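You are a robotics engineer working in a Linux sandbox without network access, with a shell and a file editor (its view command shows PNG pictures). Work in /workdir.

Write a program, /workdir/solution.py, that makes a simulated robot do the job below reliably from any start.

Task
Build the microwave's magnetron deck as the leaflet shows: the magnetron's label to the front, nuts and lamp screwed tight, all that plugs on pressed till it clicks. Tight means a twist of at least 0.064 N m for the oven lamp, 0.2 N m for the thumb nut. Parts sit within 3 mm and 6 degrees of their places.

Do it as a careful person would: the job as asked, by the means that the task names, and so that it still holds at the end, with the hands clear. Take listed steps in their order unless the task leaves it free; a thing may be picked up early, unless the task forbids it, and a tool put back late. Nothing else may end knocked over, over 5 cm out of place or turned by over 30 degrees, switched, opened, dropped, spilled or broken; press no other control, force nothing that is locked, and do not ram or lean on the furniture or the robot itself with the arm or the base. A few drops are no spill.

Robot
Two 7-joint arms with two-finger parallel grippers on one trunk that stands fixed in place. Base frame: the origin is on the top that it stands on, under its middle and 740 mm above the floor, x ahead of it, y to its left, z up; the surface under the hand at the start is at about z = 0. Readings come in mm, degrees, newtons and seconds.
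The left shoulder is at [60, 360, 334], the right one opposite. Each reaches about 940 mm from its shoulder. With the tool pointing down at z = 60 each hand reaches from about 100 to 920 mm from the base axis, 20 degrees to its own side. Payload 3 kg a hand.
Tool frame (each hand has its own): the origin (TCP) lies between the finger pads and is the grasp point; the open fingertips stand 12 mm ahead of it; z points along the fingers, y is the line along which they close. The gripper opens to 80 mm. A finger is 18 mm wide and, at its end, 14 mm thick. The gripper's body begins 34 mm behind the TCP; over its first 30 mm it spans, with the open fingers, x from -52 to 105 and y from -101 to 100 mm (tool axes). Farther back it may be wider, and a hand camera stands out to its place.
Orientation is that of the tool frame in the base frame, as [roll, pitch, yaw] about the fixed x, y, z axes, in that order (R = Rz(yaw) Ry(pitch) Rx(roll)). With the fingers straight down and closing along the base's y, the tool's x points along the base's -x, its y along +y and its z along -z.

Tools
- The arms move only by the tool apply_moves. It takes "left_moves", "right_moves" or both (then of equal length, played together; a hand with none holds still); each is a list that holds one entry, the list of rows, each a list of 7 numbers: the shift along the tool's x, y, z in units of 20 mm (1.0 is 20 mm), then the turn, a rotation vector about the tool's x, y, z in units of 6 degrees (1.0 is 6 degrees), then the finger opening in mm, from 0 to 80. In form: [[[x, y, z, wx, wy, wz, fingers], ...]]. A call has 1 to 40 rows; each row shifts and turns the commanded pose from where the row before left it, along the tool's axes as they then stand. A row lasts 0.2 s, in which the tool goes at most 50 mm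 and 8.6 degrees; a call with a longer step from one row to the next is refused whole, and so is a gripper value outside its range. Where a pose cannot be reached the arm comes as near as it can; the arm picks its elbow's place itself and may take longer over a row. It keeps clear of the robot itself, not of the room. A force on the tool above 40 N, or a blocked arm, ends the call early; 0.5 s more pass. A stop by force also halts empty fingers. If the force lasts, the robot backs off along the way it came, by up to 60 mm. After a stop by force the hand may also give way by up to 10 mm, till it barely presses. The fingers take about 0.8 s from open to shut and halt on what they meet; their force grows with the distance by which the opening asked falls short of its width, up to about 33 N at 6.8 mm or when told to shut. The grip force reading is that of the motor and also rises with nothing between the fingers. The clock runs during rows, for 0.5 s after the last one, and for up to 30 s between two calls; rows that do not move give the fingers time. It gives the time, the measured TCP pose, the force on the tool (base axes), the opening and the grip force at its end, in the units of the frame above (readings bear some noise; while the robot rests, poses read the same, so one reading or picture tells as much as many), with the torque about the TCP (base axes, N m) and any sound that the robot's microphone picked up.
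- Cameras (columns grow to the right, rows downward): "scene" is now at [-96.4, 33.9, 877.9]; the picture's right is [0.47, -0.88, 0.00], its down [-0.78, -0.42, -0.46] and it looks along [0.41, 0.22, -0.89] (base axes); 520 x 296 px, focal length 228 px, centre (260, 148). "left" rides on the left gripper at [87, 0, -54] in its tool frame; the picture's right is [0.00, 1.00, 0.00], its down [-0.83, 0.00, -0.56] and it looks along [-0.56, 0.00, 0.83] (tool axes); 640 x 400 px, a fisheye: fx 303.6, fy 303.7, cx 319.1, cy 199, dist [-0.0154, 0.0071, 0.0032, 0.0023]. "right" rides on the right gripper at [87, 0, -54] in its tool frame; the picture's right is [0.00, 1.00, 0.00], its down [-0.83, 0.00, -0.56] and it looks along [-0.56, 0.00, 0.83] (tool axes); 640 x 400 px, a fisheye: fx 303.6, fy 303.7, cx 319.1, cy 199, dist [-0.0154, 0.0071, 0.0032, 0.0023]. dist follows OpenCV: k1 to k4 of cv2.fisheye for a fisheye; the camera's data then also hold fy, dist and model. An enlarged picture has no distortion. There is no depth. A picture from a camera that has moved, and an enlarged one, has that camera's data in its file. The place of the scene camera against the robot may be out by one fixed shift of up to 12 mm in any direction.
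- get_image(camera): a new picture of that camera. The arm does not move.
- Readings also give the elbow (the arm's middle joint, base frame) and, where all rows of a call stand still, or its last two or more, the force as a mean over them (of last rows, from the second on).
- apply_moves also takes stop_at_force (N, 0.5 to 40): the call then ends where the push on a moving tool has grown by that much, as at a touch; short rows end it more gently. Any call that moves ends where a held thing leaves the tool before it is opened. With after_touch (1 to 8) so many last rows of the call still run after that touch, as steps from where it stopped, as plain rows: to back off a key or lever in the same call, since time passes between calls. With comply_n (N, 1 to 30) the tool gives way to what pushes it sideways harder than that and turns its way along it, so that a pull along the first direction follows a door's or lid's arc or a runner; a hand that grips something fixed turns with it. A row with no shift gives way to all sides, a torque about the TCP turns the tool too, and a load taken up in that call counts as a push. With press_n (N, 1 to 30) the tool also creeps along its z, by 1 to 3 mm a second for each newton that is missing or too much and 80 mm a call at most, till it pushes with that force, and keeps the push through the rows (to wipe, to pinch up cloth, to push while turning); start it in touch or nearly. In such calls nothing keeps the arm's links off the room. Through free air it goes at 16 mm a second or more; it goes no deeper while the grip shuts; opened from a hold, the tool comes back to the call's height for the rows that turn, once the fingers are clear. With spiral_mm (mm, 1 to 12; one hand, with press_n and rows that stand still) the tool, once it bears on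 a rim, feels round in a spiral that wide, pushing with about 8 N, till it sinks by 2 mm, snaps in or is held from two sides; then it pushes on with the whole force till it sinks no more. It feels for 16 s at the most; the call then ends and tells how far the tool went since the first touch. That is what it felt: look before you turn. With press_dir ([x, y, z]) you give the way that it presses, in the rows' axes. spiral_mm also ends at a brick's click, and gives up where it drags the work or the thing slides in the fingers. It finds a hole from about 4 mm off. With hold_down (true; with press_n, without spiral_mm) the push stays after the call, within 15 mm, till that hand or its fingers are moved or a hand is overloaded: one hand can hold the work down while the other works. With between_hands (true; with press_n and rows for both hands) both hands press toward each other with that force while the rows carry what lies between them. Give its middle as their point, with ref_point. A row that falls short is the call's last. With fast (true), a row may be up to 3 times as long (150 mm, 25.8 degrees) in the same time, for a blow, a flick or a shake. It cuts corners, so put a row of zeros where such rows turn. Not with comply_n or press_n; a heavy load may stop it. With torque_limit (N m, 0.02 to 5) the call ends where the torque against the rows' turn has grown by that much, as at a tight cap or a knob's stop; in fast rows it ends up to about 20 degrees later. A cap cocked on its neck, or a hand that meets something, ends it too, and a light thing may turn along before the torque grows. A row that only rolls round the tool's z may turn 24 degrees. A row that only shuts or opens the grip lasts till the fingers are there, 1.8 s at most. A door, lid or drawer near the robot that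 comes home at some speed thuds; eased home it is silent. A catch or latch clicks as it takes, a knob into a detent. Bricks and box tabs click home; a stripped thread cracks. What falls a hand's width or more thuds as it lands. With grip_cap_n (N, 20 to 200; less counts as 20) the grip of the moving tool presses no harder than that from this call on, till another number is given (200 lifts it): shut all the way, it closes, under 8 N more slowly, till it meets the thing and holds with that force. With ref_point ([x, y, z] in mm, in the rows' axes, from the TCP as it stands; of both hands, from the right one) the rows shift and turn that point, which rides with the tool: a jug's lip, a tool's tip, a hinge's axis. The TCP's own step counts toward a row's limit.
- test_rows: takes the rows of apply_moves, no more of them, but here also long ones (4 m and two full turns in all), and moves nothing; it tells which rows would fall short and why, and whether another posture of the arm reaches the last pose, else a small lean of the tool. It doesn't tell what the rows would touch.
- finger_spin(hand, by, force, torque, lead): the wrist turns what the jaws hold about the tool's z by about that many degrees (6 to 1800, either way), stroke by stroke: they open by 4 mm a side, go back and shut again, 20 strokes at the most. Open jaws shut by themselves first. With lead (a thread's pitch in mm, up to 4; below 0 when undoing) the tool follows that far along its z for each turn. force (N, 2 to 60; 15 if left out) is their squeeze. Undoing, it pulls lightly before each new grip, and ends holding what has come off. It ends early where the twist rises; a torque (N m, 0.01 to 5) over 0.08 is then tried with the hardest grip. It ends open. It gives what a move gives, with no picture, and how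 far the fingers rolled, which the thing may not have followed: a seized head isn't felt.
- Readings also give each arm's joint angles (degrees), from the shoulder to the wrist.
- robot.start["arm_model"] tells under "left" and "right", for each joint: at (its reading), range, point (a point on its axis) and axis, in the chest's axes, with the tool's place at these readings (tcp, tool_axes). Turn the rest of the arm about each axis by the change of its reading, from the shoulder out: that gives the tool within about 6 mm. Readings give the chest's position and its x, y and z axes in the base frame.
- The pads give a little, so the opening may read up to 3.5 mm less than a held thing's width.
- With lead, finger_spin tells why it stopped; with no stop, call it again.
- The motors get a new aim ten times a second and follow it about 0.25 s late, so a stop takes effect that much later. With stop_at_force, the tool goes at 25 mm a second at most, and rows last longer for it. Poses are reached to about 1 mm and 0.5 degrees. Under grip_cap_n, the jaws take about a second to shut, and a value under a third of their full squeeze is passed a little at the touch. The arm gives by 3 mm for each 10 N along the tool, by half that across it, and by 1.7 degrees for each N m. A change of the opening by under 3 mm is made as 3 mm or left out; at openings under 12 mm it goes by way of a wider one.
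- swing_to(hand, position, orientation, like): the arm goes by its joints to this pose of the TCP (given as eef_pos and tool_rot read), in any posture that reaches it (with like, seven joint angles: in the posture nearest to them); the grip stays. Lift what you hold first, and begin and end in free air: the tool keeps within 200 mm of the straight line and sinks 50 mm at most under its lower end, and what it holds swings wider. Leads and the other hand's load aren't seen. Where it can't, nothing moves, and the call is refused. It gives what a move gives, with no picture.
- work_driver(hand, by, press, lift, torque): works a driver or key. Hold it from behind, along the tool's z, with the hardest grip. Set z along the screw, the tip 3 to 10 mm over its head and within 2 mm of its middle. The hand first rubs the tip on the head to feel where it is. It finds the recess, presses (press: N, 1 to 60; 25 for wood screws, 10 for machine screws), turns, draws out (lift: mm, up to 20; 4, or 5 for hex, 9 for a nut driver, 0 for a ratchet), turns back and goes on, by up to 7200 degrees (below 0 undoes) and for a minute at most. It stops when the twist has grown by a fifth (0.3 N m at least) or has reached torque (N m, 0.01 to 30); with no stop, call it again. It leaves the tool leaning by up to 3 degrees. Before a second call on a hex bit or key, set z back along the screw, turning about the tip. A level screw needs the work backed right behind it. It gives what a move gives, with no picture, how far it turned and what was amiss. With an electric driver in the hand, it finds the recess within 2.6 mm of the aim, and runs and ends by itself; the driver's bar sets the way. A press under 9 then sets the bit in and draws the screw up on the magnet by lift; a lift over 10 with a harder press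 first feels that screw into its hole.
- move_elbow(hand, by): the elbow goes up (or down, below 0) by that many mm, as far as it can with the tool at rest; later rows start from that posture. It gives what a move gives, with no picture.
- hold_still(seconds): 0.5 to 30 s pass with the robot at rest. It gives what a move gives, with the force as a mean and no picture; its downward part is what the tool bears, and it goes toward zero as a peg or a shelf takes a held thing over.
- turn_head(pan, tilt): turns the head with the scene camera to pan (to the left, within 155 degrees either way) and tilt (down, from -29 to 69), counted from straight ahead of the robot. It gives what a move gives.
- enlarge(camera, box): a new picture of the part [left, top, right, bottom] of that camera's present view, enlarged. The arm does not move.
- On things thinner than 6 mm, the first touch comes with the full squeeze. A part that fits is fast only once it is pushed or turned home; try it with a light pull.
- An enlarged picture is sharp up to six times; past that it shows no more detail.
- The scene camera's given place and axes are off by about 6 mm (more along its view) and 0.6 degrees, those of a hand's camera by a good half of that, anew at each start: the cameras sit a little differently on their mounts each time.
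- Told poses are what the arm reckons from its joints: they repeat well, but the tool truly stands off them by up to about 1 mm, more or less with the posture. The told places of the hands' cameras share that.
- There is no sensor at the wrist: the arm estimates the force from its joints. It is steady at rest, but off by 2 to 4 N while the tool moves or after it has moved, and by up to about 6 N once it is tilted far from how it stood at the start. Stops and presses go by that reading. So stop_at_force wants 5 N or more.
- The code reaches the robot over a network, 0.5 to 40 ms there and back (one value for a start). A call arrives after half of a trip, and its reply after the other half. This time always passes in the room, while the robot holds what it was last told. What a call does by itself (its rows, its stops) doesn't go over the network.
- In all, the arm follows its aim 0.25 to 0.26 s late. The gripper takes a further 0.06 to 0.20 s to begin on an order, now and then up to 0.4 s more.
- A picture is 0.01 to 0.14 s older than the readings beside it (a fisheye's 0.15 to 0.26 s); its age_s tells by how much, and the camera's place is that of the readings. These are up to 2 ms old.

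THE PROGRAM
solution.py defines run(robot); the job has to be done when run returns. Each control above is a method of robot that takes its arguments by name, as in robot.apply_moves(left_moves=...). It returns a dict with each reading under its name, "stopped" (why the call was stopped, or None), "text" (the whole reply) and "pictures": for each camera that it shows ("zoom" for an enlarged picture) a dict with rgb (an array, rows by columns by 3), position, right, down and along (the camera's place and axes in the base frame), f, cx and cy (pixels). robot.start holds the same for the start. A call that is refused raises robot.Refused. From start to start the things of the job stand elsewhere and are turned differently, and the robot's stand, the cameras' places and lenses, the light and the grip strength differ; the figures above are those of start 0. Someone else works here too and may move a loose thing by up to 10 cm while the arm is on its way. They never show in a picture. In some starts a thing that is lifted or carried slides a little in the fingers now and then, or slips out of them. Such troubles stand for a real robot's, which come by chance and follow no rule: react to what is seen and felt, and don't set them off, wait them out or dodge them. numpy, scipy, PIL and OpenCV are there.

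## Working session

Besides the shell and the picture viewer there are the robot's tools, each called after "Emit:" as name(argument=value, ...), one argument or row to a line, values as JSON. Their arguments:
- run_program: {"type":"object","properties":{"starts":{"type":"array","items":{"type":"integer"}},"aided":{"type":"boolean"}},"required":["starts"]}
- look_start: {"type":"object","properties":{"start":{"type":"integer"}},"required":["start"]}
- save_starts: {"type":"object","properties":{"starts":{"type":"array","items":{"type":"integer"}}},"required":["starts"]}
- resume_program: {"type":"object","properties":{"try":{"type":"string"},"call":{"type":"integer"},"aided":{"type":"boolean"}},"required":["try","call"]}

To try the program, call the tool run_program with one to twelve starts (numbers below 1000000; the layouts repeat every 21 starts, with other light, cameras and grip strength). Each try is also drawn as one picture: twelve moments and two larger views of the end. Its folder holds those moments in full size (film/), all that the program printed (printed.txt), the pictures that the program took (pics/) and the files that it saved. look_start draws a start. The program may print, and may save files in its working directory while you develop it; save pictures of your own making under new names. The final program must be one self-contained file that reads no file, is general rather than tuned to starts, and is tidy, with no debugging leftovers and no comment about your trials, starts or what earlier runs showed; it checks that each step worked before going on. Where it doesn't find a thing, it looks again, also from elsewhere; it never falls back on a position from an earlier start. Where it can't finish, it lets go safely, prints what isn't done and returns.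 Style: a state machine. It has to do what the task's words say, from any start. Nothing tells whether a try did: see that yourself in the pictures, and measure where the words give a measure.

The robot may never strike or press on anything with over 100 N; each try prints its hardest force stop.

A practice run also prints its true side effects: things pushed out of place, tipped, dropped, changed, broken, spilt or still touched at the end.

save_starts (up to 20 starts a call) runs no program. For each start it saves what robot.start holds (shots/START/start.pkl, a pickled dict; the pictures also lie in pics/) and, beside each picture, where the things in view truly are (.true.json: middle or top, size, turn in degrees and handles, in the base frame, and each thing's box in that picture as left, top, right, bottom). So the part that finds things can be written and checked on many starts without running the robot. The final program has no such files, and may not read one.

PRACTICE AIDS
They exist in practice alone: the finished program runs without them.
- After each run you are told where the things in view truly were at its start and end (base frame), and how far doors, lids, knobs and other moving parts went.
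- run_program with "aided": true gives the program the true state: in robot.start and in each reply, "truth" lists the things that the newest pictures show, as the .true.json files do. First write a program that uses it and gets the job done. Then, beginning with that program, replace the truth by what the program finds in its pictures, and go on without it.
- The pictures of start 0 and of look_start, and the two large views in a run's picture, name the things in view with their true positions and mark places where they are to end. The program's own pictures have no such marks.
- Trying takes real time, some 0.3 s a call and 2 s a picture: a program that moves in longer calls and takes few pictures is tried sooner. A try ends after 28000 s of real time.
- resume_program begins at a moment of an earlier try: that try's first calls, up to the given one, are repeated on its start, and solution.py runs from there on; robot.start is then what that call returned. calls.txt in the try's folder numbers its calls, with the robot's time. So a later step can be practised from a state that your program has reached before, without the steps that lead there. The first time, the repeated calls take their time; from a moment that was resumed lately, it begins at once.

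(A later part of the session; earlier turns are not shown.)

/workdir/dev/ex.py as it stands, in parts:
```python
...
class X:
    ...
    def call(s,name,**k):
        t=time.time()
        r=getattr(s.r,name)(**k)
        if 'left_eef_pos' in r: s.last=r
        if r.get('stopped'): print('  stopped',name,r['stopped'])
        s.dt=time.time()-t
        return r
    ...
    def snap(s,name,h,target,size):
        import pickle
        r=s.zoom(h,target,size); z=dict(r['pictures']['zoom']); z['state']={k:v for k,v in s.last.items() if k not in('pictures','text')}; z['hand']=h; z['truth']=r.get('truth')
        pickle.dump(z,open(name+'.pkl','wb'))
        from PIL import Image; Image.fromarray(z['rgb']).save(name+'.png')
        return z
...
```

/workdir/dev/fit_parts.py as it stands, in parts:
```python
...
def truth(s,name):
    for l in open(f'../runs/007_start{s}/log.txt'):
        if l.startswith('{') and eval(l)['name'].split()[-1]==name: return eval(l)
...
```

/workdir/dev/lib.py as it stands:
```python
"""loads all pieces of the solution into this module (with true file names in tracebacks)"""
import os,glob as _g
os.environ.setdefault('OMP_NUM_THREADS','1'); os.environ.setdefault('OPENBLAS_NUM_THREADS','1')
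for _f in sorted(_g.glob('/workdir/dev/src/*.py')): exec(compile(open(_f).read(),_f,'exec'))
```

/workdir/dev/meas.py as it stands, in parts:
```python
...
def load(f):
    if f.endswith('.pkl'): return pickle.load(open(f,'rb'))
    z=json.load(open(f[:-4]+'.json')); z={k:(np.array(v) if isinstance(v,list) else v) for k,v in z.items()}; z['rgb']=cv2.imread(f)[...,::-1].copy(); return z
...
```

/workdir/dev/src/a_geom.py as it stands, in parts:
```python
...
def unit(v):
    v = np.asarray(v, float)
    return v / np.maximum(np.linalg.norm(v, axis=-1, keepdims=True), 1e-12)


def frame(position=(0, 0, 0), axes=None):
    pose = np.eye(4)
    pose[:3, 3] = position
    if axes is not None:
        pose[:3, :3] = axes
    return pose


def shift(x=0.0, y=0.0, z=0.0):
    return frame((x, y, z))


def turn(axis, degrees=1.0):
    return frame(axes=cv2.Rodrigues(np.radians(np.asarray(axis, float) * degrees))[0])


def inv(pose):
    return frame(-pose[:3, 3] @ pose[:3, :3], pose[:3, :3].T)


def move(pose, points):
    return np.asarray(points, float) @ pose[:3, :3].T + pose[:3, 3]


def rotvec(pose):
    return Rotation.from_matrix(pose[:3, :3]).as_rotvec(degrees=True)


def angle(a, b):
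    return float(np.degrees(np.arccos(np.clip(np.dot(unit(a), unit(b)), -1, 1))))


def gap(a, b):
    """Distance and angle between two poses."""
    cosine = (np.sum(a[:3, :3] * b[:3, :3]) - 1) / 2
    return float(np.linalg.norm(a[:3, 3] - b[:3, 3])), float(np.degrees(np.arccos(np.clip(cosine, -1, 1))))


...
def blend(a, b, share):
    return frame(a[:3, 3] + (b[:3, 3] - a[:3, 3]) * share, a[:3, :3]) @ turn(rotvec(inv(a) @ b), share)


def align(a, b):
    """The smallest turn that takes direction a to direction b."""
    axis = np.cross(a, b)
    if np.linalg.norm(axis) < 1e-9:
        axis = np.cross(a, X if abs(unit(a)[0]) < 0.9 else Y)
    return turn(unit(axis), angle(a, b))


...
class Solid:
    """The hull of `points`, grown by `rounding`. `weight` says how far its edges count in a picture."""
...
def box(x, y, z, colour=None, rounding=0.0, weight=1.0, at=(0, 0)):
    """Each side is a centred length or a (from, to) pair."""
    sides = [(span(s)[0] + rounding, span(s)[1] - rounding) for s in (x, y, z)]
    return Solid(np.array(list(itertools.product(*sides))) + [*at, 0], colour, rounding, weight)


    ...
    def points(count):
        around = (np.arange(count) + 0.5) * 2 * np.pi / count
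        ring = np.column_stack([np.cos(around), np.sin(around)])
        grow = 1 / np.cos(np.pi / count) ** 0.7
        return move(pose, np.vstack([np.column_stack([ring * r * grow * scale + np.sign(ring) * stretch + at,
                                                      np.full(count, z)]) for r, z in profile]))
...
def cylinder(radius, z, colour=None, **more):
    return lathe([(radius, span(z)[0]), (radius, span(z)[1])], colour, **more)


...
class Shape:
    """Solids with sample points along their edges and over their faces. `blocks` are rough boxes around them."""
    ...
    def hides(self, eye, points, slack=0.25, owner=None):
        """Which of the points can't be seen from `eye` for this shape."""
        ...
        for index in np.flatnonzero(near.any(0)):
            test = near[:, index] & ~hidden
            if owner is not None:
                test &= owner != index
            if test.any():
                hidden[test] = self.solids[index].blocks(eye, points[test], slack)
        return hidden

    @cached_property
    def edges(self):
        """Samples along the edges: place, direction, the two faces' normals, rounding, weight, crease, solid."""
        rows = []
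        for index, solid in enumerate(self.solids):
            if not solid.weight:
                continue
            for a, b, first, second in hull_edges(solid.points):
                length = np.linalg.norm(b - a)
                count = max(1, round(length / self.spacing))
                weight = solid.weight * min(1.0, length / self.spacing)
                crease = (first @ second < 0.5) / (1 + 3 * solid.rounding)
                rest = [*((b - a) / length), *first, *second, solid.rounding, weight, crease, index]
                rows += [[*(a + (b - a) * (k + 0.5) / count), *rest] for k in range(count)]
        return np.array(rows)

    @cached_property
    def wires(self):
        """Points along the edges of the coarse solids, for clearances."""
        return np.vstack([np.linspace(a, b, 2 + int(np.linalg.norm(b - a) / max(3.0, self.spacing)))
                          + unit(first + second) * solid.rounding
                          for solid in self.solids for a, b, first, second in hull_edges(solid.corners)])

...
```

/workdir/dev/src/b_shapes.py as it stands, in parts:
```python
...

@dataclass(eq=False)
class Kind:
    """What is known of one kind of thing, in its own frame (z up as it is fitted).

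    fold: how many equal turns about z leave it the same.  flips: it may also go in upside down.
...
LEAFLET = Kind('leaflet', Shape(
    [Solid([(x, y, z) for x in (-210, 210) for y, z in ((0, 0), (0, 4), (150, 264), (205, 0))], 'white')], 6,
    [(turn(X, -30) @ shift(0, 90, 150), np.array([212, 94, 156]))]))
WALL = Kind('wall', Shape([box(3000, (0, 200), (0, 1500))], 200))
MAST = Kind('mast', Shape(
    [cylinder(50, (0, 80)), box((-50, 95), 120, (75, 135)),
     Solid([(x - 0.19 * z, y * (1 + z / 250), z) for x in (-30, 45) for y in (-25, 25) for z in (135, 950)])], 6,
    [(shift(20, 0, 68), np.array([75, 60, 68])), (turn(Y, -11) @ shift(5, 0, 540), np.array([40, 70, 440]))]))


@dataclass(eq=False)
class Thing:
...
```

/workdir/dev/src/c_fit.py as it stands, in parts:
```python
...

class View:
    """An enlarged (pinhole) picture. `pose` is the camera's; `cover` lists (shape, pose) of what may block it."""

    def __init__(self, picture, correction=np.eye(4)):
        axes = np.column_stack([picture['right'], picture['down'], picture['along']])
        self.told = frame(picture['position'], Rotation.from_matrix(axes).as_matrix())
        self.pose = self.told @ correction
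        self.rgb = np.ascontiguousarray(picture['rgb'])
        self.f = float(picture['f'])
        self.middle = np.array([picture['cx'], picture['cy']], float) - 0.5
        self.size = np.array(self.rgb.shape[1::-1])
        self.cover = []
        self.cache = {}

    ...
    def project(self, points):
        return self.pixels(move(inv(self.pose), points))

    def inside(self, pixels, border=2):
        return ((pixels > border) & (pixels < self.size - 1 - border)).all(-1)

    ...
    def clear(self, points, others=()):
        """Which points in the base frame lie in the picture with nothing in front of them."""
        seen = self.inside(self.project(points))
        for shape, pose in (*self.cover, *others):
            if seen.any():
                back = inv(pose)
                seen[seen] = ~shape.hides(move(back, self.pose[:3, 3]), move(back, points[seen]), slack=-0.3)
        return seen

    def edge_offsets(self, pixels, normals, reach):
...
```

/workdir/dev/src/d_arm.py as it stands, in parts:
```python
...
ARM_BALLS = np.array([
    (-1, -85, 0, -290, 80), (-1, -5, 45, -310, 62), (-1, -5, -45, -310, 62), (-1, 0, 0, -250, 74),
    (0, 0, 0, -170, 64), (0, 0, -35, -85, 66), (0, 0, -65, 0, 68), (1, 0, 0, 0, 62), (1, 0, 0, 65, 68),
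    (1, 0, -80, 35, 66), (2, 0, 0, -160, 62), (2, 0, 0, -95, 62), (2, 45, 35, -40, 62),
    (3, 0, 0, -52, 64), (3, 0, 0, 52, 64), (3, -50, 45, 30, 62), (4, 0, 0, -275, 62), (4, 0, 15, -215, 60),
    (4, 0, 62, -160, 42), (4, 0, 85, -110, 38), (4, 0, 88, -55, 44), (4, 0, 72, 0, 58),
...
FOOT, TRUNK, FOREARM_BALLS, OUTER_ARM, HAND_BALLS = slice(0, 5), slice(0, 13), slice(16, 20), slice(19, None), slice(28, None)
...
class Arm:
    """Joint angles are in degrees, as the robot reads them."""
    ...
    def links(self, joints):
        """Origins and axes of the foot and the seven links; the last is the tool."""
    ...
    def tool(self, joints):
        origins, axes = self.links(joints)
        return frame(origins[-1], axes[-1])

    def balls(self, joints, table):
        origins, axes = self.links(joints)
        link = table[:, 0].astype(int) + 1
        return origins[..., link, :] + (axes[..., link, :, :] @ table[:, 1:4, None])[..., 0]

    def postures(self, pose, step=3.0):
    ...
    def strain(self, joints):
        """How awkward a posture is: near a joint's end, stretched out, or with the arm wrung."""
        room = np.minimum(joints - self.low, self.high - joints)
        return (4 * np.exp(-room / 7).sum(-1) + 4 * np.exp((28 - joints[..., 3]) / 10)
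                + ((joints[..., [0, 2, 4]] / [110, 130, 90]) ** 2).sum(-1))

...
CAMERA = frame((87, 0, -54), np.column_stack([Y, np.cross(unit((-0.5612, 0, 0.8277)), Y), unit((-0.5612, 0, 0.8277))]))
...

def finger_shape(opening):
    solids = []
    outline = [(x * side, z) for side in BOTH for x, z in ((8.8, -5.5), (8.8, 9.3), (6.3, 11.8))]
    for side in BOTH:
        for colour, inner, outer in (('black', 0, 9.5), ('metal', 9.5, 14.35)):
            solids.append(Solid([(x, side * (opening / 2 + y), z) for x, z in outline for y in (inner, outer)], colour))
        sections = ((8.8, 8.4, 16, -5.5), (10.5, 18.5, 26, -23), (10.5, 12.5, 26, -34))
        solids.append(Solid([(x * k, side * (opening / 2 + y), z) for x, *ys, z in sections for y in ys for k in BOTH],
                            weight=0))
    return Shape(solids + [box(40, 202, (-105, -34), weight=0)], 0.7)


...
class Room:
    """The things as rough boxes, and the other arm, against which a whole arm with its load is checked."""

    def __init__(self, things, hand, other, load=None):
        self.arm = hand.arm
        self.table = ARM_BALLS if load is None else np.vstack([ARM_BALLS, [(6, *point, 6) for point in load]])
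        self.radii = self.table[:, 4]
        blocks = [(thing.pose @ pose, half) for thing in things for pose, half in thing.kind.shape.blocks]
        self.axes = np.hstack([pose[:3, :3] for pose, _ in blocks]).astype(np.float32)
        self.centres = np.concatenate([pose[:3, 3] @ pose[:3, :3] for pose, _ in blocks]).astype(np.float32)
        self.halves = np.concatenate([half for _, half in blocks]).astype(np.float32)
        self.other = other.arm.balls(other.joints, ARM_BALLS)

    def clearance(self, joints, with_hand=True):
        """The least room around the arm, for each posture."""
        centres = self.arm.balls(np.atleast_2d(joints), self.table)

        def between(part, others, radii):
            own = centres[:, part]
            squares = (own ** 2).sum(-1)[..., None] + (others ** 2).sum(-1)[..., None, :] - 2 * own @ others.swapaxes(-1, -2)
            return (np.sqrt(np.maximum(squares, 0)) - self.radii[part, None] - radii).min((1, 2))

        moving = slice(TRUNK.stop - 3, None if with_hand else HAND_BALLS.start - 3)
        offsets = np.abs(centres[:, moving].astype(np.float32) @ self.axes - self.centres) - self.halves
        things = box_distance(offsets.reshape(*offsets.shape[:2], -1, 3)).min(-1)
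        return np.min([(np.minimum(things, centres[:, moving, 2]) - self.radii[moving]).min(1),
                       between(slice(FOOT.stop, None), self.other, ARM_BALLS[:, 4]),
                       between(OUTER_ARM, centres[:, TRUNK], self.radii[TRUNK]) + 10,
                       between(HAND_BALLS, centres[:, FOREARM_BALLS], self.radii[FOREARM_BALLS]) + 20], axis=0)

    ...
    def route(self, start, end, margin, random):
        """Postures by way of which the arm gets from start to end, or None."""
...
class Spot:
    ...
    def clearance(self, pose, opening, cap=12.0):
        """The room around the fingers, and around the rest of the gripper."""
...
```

View /tmp/m.png

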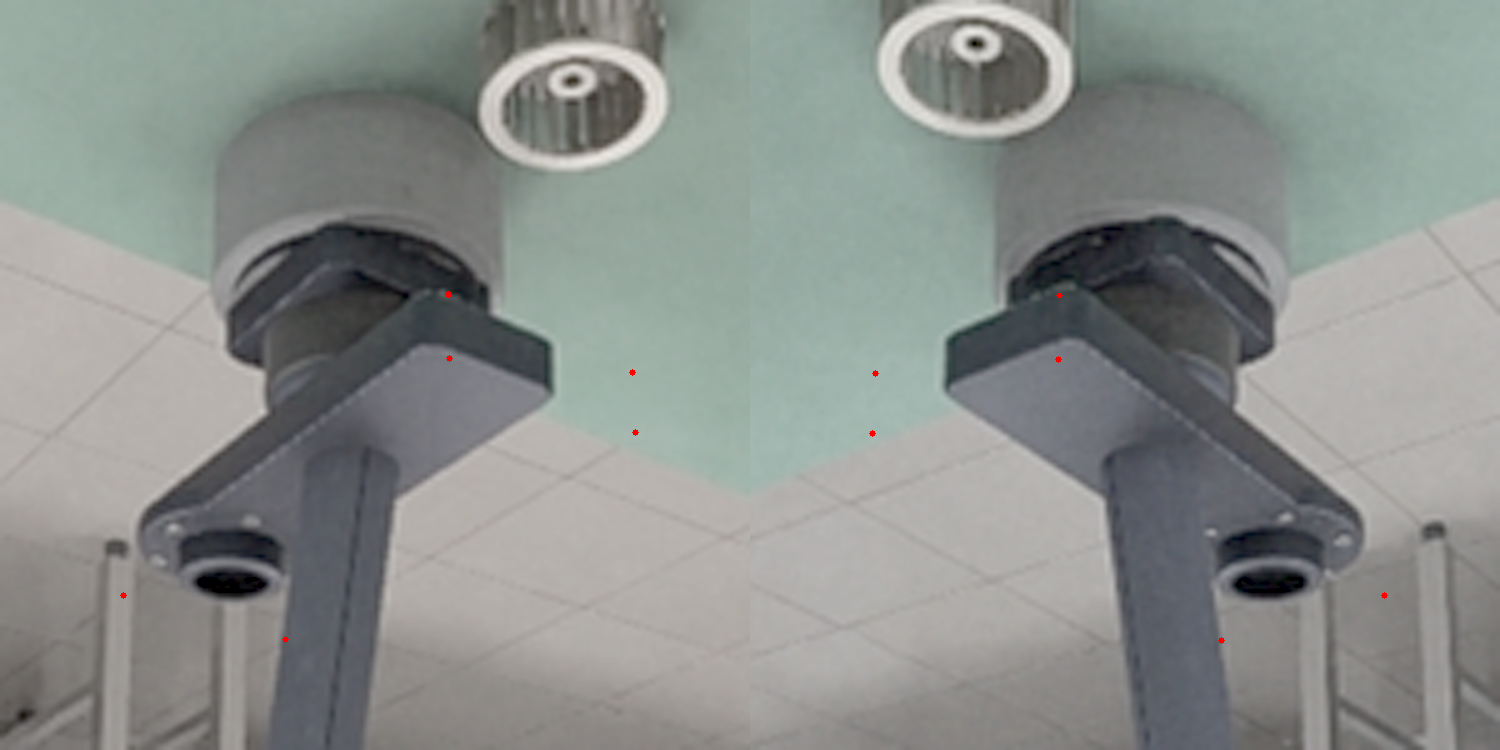

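```bash
cd /workdir/dev; python3 - <<'E'
from meas import *
R='../runs/009_start8/'
L=lambda n:load(R+n+'.pkl')
def tri(a,b):
    A=np.zeros((3,3));bb=np.zeros(3)
    for n,(x,y),o in(('mastleft',a,(250,144)),('mastright',b,(243,142))):
        z=L(n); d=(x/5+o[0]-z['cx'])/z['f']*np.array(z['right'])+(y/5+o[1]-z['cy'])/z['f']*np.array(z['down'])+z['along']; d/=np.linalg.norm(d); P=np.eye(3)-np.outer(d,d); A+=P;bb+=P@z['position']
    return np.linalg.solve(A,bb).round()
print(tri((425,340),(194,385)),tri((555,390),(322,335)),tri((425,287),(194,338)),tri((350,465),(402,460)),tri((330,748),(428,748)),tri((232,580),(520,580)))
E
python3 - <<'E'
s=open('/workdir/dev/src/b_shapes.py').read()
a=s.index("MAST ="); b=s.index("\n\n@dataclass(eq=False)\nclass Thing")
s=s[:a]+'''MAST = Kind('mast', Shape(
    [cylinder(48, (0, 62)), cylinder(34, (62, 100)), box((-125, 82), 56, (96, 122)),
     Solid([(x - 0.25 * z, y, z) for x in (15, 65) for y in (-20, 20) for z in (122, 800)])], 6,
    [(shift(0, 0, 50), np.array([48, 48, 50])), (shift(-20, 0, 110), np.array([102, 28, 14])),
     (turn(Y, -14) @ shift(38, 0, 470), np.array([26, 22, 350])), (shift(-130, 0, 880), np.array([110, 100, 90]))]))
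'''+s[b:]
open('/workdir/dev/src/b_shapes.py','w').write(s)
s=open('/workdir/dev/src/d_arm.py').read()
s=s.replace("(1, 0, -80, 35, 66), (2, 0, 0, -160, 62)","(1, 0, -80, 45, 76), (2, 0, 0, -165, 68)")
open('/workdir/dev/src/d_arm.py','w').write(s)
E
cat /workdir/runs/009_start8/calls.txt | head -20
```

```text
[ 70.  26. 103.] [ 71. -23. 103.] [71. 26. 86.] [ -5.   1. 103.] [-18.  -0. 200.] [-80.   1. 117.]
1 2.6 s swing_to
2 2.7 s get_image
3 4.7 s swing_to
4 4.7 s get_image
5 4.7 s get_image
6 8.1 s swing_to
7 9.1 s hold_still
8 9.1 s enlarge
9 10.5 s apply_moves
10 12.5 s swing_to
11 13.6 s hold_still
12 13.6 s enlarge
13 15.0 s apply_moves
14 17.8 s swing_to
15 18.8 s hold_still
16 18.9 s enlarge
17 20.2 s apply_moves
18 22.8 s swing_to
19 23.8 s hold_still
20 23.9 s enlarge
```

```bash
cd /workdir/dev; python3 - <<'E'
s=open('/workdir/dev/src/b_shapes.py').read()
a=s.index("MAST ="); b=s.index("\n\n@dataclass(eq=False)\nclass Thing")
s=s[:a]+'''MAST = Kind('mast', Shape(
    [cylinder(47, (0, 55)), cylinder(34, (55, 90)), box((-115, 77), 56, (84, 105)),
     Solid([(x - 0.17 * z, y, z) for x in (-8, 32) for y in (-18, 18) for z in (105, 800)])], 6,
    [(shift(0, 0, 42), np.array([47, 47, 42])), (shift(-19, 0, 95), np.array([96, 28, 11])),
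     (turn(Y, -9.6) @ shift(12, 0, 460), np.array([22, 20, 355])), (shift(-130, 0, 880), np.array([110, 100, 90]))]))
UNKNOWN = Kind('what is not yet seen', Shape([box((100, 900), 2400, (0, 130))], 200))
'''+s[b:]
open('/workdir/dev/src/b_shapes.py','w').write(s)
s=open('/workdir/dev/src/c_fit.py').read()
s=s.replace('''        self.cover = []
''','''        self.cover, self.balls = [], np.zeros((0, 4))
''')
s=s.replace('''`cover` lists (shape, pose) of what may block it."""''','''`cover` and `balls` are what of the robot blocks it."""''')
s=s.replace('''        seen = self.inside(self.project(points))
        for shape, pose in (*self.cover, *others):
            if seen.any():
                back = inv(pose)
                seen[seen] = ~shape.hides(move(back, self.pose[:3, 3]), move(back, points[seen]), slack=-0.3)
        return seen
''','''        seen = self.inside(self.project(points))
        if seen.any():
            seen[seen] = in_sight(self.pose[:3, 3], points[seen], (*self.cover, *others), self.balls)
        return seen
''')
s=s.replace('''class View:''','''def in_sight(eye, points, things, balls=np.zeros((0, 4))):
    """Which of the points can be seen from the eye past the things and balls."""
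    rays, lengths = unit(points - eye), np.linalg.norm(points - eye, axis=1)[:, None]

    def near(centres, radii):
        offsets = centres - eye
        along = rays @ offsets.T
        nearest = np.clip(along, 0, lengths)
        return (offsets ** 2).sum(1) + nearest * (nearest - 2 * along) < radii ** 2

    seen = ~near(balls[:, :3], balls[:, 3]).any(1)
    if things:
        close = near(np.array([t.middle for t in things]), np.array([t.kind.shape.radius for t in things]))
        for thing, test in zip(things, close.T):
            test = test & seen
            if test.any():
                back = inv(thing.pose)
                seen[test] = ~thing.kind.shape.hides(move(back, eye), move(back, points[test]), slack=-0.3)
    return seen


class View:''')
open('/workdir/dev/src/c_fit.py','w').write(s)
s=open('/workdir/dev/src/d_arm.py').read()
s=s.replace("def finger_shape(opening):","def fingers_at(opening):").replace("    return Shape(solids + [box(40, 202, (-105, -34), weight=0)], 0.7)","    return Kind('fingers', Shape(solids + [box(40, 202, (-105, -34), weight=0)], 0.7))")
open('/workdir/dev/src/d_arm.py','w').write(s)
import pickle
for k in range(0,20,3):
    d=pickle.load(open(f'/workdir/shots/{k}/start.pkl','rb')); print(d['left_eef_pos'],d['left_tool_rot'],d['right_eef_pos'],d['right_tool_rot'])
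print({k:(v if k!='rgb' else 0) for k,v in d['pictures']['left'].items()})
E
cat > src/e_body.py <<'E'
# ---------------------------------------------------------------------------
# Moving and looking
# ---------------------------------------------------------------------------

DOWN = turn(Y, 180)
WIDE = 80.0
MARGIN = 18.0
AIM = CAMERA @ turn(X, 8)


class Setback(Exception):
    """A step did not go as planned."""


def cheapest(options, rate, least=0.0):
    """The result with the lowest cost. Options are (first cost, option); `rate` gives (further cost, result) or None."""
    best = None
    for cost, option in sorted(options, key=lambda entry: entry[0]):
        if best and cost + least >= best[0]:
            break
        rated = rate(option)
        if rated and (best is None or cost + rated[0] < best[0]):
            best = (cost + rated[0], rated[1])
    return best


class Hand:
    def __init__(self, side, start):
        self.side = side
        self.arm = Arm(side, start['arm_model'][side]['range'])
        self.lens = {key: start['pictures'][side][key] for key in ('f', 'cx', 'cy')}
        self.correction = np.eye(4)
        self.asked = WIDE
        self.load = self.hold = None
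        sign = np.sign(self.arm.shoulder[1])
        parked = self.arm.postures(shift(190, 720 * sign, 420) @ turn(Z, 70 * sign) @ DOWN)
        self.parked = parked[np.argmin(self.arm.strain(parked))]
        self.read(start)

    def read(self, reply):
        turned = Rotation.from_euler('xyz', reply[self.side + '_tool_rot'], degrees=True)
        self.pose = frame(reply[self.side + '_eef_pos'], turned.as_matrix())
        self.joints = np.array(reply[self.side + '_joint angles'], float)
        self.opening = float(reply[self.side + '_opening'])
        self.force = np.array(reply[self.side + '_force'], float)
        self.torque = np.array(reply[self.side + '_torque'], float)
        if self.load:
            self.load.pose = self.pose @ self.hold


class Body:
    """The robot, and the things that it knows of."""

    def __init__(self, robot):
        self.robot = robot
        self.hands = [Hand(side, robot.start) for side in ('left', 'right')]
        self.active = self.hands[0]
        self.things = []
        self.random = np.random.default_rng(0)

    def call(self, control, **arguments):
        try:
            reply = getattr(self.robot, control)(**arguments)
        except self.robot.Refused as refusal:
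            raise Setback(f'{control} was refused: {refusal}') from None
        if 'left_eef_pos' in reply:
            for hand in self.hands:
                hand.read(reply)
        return reply

    def other(self, hand):
        return self.hands[hand is self.hands[0]]

    def room(self, hand, load=None, hold=None):
        """What the hand has to keep clear of once the other is parked."""
        if load is None:
            load, hold = hand.load, hand.hold
        other = self.other(hand)
        return Room([thing for thing in self.things if thing is not load], hand.arm, other.arm.balls(other.parked),
                    None if load is None else move(hold, load.kind.shape.outline))

    def travel(self, hand, goal):
        """Parks the other arm, and takes this one through free air to the posture."""
        other = self.other(hand)
        if np.abs(other.joints - other.parked).max() > 10:
            room = self.room(other)
            room.other = hand.arm.balls(hand.joints)
            self.swing(other, other.parked, room)
        self.active = hand
        self.swing(hand, goal, self.room(hand))

    def swing(self, hand, goal, room):
        way = room.route(hand.joints, goal, MARGIN, self.random)
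        if way is None:
            raise Setback('no free way for the arm')
        for start, end in zip([hand.joints, *way], way):
            count = int(np.ceil((np.abs(end - start) / [50, 50, 50, 50, 70, 70, 130]).max()))
            for joints in np.linspace(start, end, count + 1)[1:]:
                pose = hand.arm.tool(joints)
                reply = self.call('swing_to', hand=hand.side, position=pose[:3, 3].tolist(), like=joints.tolist(),
                                  orientation=Rotation.from_matrix(pose[:3, :3]).as_euler('xyz', degrees=True).tolist())
                if reply['stopped']:
                    raise Setback(f'the arm was stopped: {reply["stopped"]}')

    def glide(self, hand, *poses, step=30.0, degrees=7.0, **options):
        """Takes the tool straight from pose to pose, by at most `step` and `degrees` a row."""
        rows, here = [], hand.pose
        for pose in poses:
            distance, turned = gap(here, pose)
            count = max(1, int(np.ceil(max(distance / step, turned / degrees))))
            for a, b in itertools.pairwise(blend(here, pose, k / count) for k in range(count + 1)):
                change = inv(a) @ b
                rows.append([*(change[:3, 3] / 20).tolist(), *(rotvec(change) / 6).tolist(), float(hand.asked)])
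            here = pose
        for first in range(0, len(rows), 40):
            reply = self.call('apply_moves', **{hand.side + '_moves': [rows[first:first + 40]]}, **options)
            if reply['stopped']:
                break
        return reply

    def stay(self, hand, rows, **options):
        return self.call('apply_moves', **{hand.side + '_moves': [[[0.0] * 6 + [float(hand.asked)]] * rows]}, **options)

    def open_to(self, hand, opening, **options):
        hand.asked = opening
        return self.stay(hand, 2, **options)

    def picture(self, hand, points, border=0.15):
        """An enlarged picture of the points by the hand's camera."""
        self.call('hold_still', seconds=0.5)
        local = move(inv(hand.pose @ CAMERA @ hand.correction), points)
        off_axis = np.arctan2(np.linalg.norm(local[:, :2], axis=1), local[:, 2])[:, None]
        pixels = unit(local[:, :2]) * off_axis * hand.lens['f'] + [hand.lens['cx'], hand.lens['cy']]
        low, high = np.clip([pixels.min(0), pixels.max(0)], 0, [640, 400])
        half = int(np.clip((high - low).max() * (0.5 + border), 55, 165))
        column, row = np.clip((low + high) / 2, half, [640 - half, 400 - half]).astype(int).tolist()
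        reply = self.call('enlarge', camera=hand.side, box=[column - half, row - half, column + half, row + half])
        view = View(reply['pictures']['zoom'], hand.correction)
        view.hand, view.tool = hand, hand.pose
        view.cover = [Thing(fingers_at(hand.opening), hand.pose)]
        other = self.other(hand)
        view.balls = np.vstack([hand.arm.balls(hand.joints)[:OUTER_ARM.start], other.arm.balls(other.joints)])
        return view

    def look(self, points, distance, rate_direction, hands=None):
        """Takes a camera to where it sees the points best, and returns its picture.

        rate_direction gives the cost of looking from a direction (from the points to the eye).
        """
        target = (points.min(0) + points.max(0)) / 2
        sights, rooms = {}, {hand: self.room(hand) for hand in hands or self.hands}
        options = []
        for index, direction in enumerate(DIRECTIONS):
            first = rate_direction(direction)
            for farther, roll in itertools.product((1.0, 1.4), range(0, 360, 30)):
                pose = frame(target + direction * distance * farther) @ align(Z, -direction) @ turn(Z, roll) @ inv(AIM)
                for hand in rooms:
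                    outward = unit((pose[:3, 3] - hand.arm.shoulder) * [1, 1, 0])
                    awkward = 2 * (1 + pose[2, 2]) + 0.4 * (1 + pose[:3, 0] @ outward) + 0.8 * (hand is not self.active)
                    options.append((first + awkward + 3 * (farther - 1), (hand, pose, (index, farther))))

        def rate(option):
            hand, pose, key = option
            eye = move(pose, CAMERA[:3, 3])
            if key not in sights:
                sights[key] = in_sight(eye, points, [thing for thing in self.things if thing.kind is not UNKNOWN])
            postures = hand.arm.postures(pose, 5)
            costs = hand.arm.strain(postures) + np.abs(postures - hand.joints).mean(1) / 50
            for k in np.argsort(costs)[:5:2]:
                if rooms[hand].clearance(postures[k])[0] > MARGIN + 12:
                    balls = np.vstack([hand.arm.balls(postures[k])[:OUTER_ARM.start], rooms[hand].other])
                    seen = sights[key] & in_sight(eye, points, (), balls)
                    return costs[k] + 10 * (1 - seen.mean()), (hand, postures[k])
            return None

        best = cheapest(options, rate, 2.0)
        if best is None:
            raise Setback('no place to look from')
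        hand, joints = best[1]
        self.travel(hand, joints)
        if hand.asked != WIDE and not hand.load:
            self.open_to(hand, WIDE)
        return self.picture(hand, points)


DIRECTIONS = [Z] + [move(turn(Z, azimuth + 15 * (row % 2)) @ turn(Y, slant), Z)
                    for row, slant in enumerate((16, 30, 44, 58)) for azimuth in range(0, 360, 60 if row == 0 else 30)]


E
python3 - <<'E'
s=open('/workdir/dev/src/d_arm.py').read()
s=s.replace('''    def balls(self, joints, table):
        origins, axes = self.links(joints)
        link = table[:, 0].astype(int) + 1
        return origins[..., link, :] + (axes[..., link, :, :] @ table[:, 1:4, None])[..., 0]
''','''    def balls(self, joints, table=ARM_BALLS):
        """Middles and radii of the balls that cover the arm."""
        origins, axes = self.links(joints)
        link = table[:, 0].astype(int) + 1
        centres = origins[..., link, :] + (axes[..., link, :, :] @ table[:, 1:4, None])[..., 0]
        return np.concatenate([centres, np.broadcast_to(table[:, 4:], centres.shape[:-1] + (1,))], -1)
''')
s=s.replace('''    def __init__(self, things, hand, other, load=None):
        self.arm = hand.arm
''','''    def __init__(self, things, arm, other, load=None):
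        self.arm, self.other = arm, other
''')
s=s.replace("        self.other = other.arm.balls(other.joints, ARM_BALLS)\n","")
s=s.replace("centres = self.arm.balls(np.atleast_2d(joints), self.table)","centres = self.arm.balls(np.atleast_2d(joints), self.table)[..., :3]")
s=s.replace("self.other, ARM_BALLS[:, 4])","self.other[:, :3], self.other[:, 3])")
open('/workdir/dev/src/d_arm.py','w').write(s)
s=open('/workdir/dev/src/a_geom.py').read()
s=s.replace('''    @cached_property
    def faces(self):''','''    @cached_property
    def outline(self):
        """A few points spread over the shape's edges."""
        picked = [self.wires[np.argmax(np.linalg.norm(self.wires - self.centre, axis=1))]]
        apart = np.full(len(self.wires), np.inf)
        while apart.max() > 16:
            apart = np.minimum(apart, np.linalg.norm(self.wires - picked[-1], axis=1))
            picked.append(self.wires[np.argmax(apart)])
        return np.array(picked)

    @cached_property
    def faces(self):''')
s=s.replace("while apart.max() > 16:","while apart.max() > max(10.0, self.radius / 4):")
open('/workdir/dev/src/a_geom.py','w').write(s)
E
cat > ../solution.py <<'E'
import sys,time,pickle; sys.path.insert(0,'/workdir/dev')
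from lib import *
def run(robot):
    b=Body(robot); truth={}
    b.things=[Thing(MAST,np.eye(4)),Thing(UNKNOWN,np.eye(4)),Thing(WALL,shift(680)@turn(Z,-90))]+[Thing(LEAFLET,shift(470,y)@turn(Z,-90)) for y in(-100,300)]
    call=b.call
    def c(n,**k):
        r=call(n,**k)
        for t in r.get('truth') or []: truth[t['name'],tuple(t['centre'])]=t
        if n=='enlarge': b.zoom=r['pictures']['zoom']
        return r
    b.call=c; out=[]
    def keep(v,tag): out.append(dict(tag=tag,pic=b.zoom,side=v.hand.side,tool=v.tool,opening=v.hand.opening,balls=v.balls))
    grid=np.array(list(itertools.product(np.linspace(-190,190,7),np.linspace(-190,190,7),[5])))
    for x,y,h in((470,700,0),(170,700,0),(470,380,0),(190,380,0),(190,70,0),(470,70,0),(470,-240,1),(190,-240,1),(170,-560,1),(470,-560,1)):
        t=time.process_time()
        try: v=b.look(grid+[x,y,0],500,lambda d:angle(d,Z)/12)
        except Setback as e: print(e); continue
        print(x,y,v.hand.side,v.pose[:3,3].round(),v.hand.joints.round(),'%.1f'%(time.process_time()-t),round(v.f)); keep(v,'survey')
        if not any(o['tag']=='fingers' and o['side']==v.hand.side for o in out):
            keep(b.picture(v.hand,move(v.hand.pose,[(x,y,z) for x in(-9,9) for y in(-55,55) for z in(-6,12)]),.03),'fingers')
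    d=[t for t in truth.values() if t['name']=='magnetron deck'][0]
    D=shift(*d['centre'][:2])@turn(Z,d['yaw'])
    for hand in b.hands[::-1]:
        used=[]
        for i in range(3):
            x=[-110,110,0][i]
            v=b.look(move(D,[(x+a,y,45) for a in(-105,0,105) for y in(-100,0,100)]+[(x,0,70)]),340,lambda d:abs(angle(d,Z)-35)/15+sum(max(0,55-angle(d,u))/10 for u in used),[hand])
            used.append(unit(v.pose[:3,3]-move(D,(x,0,30)))); keep(v,'deck'); print('deck',hand.side,v.pose[:3,3].round(),v.hand.joints.round())
    pickle.dump(dict(views=out,truth=list(truth.values())),open('survey.pkl','wb'))
E
cat > fake.py <<'E'
"""a robot without physics, to try planners offline"""
import pickle,numpy as np,json
from lib import *
class Fake:
    class Refused(Exception): pass
    def __init__(s,k):
        s.start=pickle.load(open(f'/workdir/shots/{k}/start.pkl','rb')); s.st={k:v for k,v in s.start.items() if k not in('pictures','arm_model')}; s.n=0
        d=json.load(open(f'/workdir/shots/{k}/pics/000_scene.true.json')); s.st['truth']=d['things'] if isinstance(d,dict) else d
    def swing_to(s,hand,position,orientation,like):
        s.st[hand+'_eef_pos']=position; s.st[hand+'_tool_rot']=orientation; s.st[hand+'_joint angles']=like; s.n+=1; return s.st
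    def hold_still(s,seconds): return s.st
    def apply_moves(s,**k): return s.st
    def enlarge(s,camera,box):
        T=frame(s.st[camera+'_eef_pos'],Rotation.from_euler('xyz',s.st[camera+'_tool_rot'],degrees=True).as_matrix())@CAMERA
        return dict(s.st,pictures=dict(zoom=dict(rgb=np.zeros((640,640,3),np.uint8),position=T[:3,3],right=T[:3,0],down=T[:3,1],along=T[:3,2],f=600,cx=320,cy=320)))
E
cd /tmp; python3 -c "
import sys; sys.path[:0]=['/workdir/dev','/workdir']
import fake,solution
r=fake.Fake(3); solution.run(r); print(r.n)"
```

```text
[433.3, 511.3, 304.9] [-180.0, 0.0, 180.0] [512.3, 50.5, 351.6] [180.0, 0.0, 180.0]
[432.8, 513.5, 262.3] [-180.0, 0.0, -179.9] [588.5, 64.3, 276.9] [-180.0, 0.0, 180.0]
[448.4, 500.3, 316.0] [180.0, 0.0, 179.9] [548.9, 7.3, 330.3] [-180.0, 0.0, -180.0]
[399.2, 501.8, 267.5] [-180.0, 0.0, 180.0] [616.1, 30.0, 267.7] [180.0, 0.0, -180.0]
[435.3, 518.4, 252.6] [179.9, 0.0, 179.9] [525.0, 77.7, 274.9] [-180.0, 0.0, -180.0]
[470.5, 479.7, 289.6] [180.0, 0.0, -179.9] [533.0, 59.6, 309.2] [-180.0, 0.0, -179.9]
[417.1, 529.2, 357.5] [180.0, 0.1, -179.9] [529.7, 104.2, 271.5] [180.0, 0.0, -179.9]
{'position': array([330.1, 529.2, 411.1]), 'right': array([-7.e-04,  1.e+00, -5.e-04]), 'down': array([0.8264, 0.0009, 0.5631]), 'along': array([ 0.5631, -0.    , -0.8264]), 'f': 303.6, 'cx': 319.1, 'cy': 199.0, 'fy': 303.7, 'dist': array([-0.0154,  0.0071,  0.0032,  0.0023]), 'model': 'fisheye', 'age_s': 0.197, 'rgb': 0}
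470 700 left [470. 700. 505.] [-42.  24.  -3.  71.   8. 110.  16.] 0.4 600
170 700 left [170. 700. 505.] [-37. -11. -29. 114.  -7. 102.  -4.] 0.1 600
470 380 left [470. 380. 505.] [-18.  -9.   1. 115.  18.  94.  41.] 0.2 600
190 380 left [190. 380. 505.] [-14. -59. -15. 150.   4. 109.  41.] 0.1 600
190 70 left [190.  70. 505.] [ 30. -19.  30. 121.   8. 102.  -4.] 0.1 600
470 70 left [470.  70. 505.] [ 16.  18.  31.  82. -15. 108. -14.] 0.2 600
470 -240 left [ 470. -240.  505.] [ 32.  23.  41.  85. -41.  72. -99.] 0.2 600
190 -240 left [ 190. -240.  505.] [36. 23. 38. 81. 11. 89. 71.] 0.1 600
170 -560 right [ 170. -560.  505.] [-24. -38. -29. 134. -10. 105.  16.] 0.1 600
470 -560 right [ 470. -560.  505.] [-42.   5.   8.  98.  11. 101.  26.] 0.1 600
deck right [264. 221. 352.] [48. 29. 25. 86. -6. 63. 11.]
deck right [260. 329. 352.] [ 63.  41.   4.  61.   5.  98. 101.]
deck right [542. 275. 302.] [  51.   51.    8.   48.    8.   91. -124.]
deck left [188. 265. 352.] [ 33. -53.  -2. 166. -16.  83.  41.]
deck left [348. 329. 352.] [ 16. -26.  -1. 148.  10.  76. -54.]
deck left [511. 157. 302.] [  32.  -12.   -8.  138.   -4.   72. -184.]
31
```

```bash
cd /workdir; python3 - <<'E'
s=open('solution.py').read()
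s=s.replace("    b=Body(robot); truth={}\n","    sys.stdout=open('log.txt','w',buffering=1)\n    b=Body(robot); truth={}\n    for h in b.hands: b.glide(h,shift(z=420-h.pose[2,3])@h.pose,shift(min(0,480-h.pose[0,3]),0,430-h.pose[2,3])@h.pose)\n")
open('solution.py','w').write(s)
E
```

```text
(no output)
```

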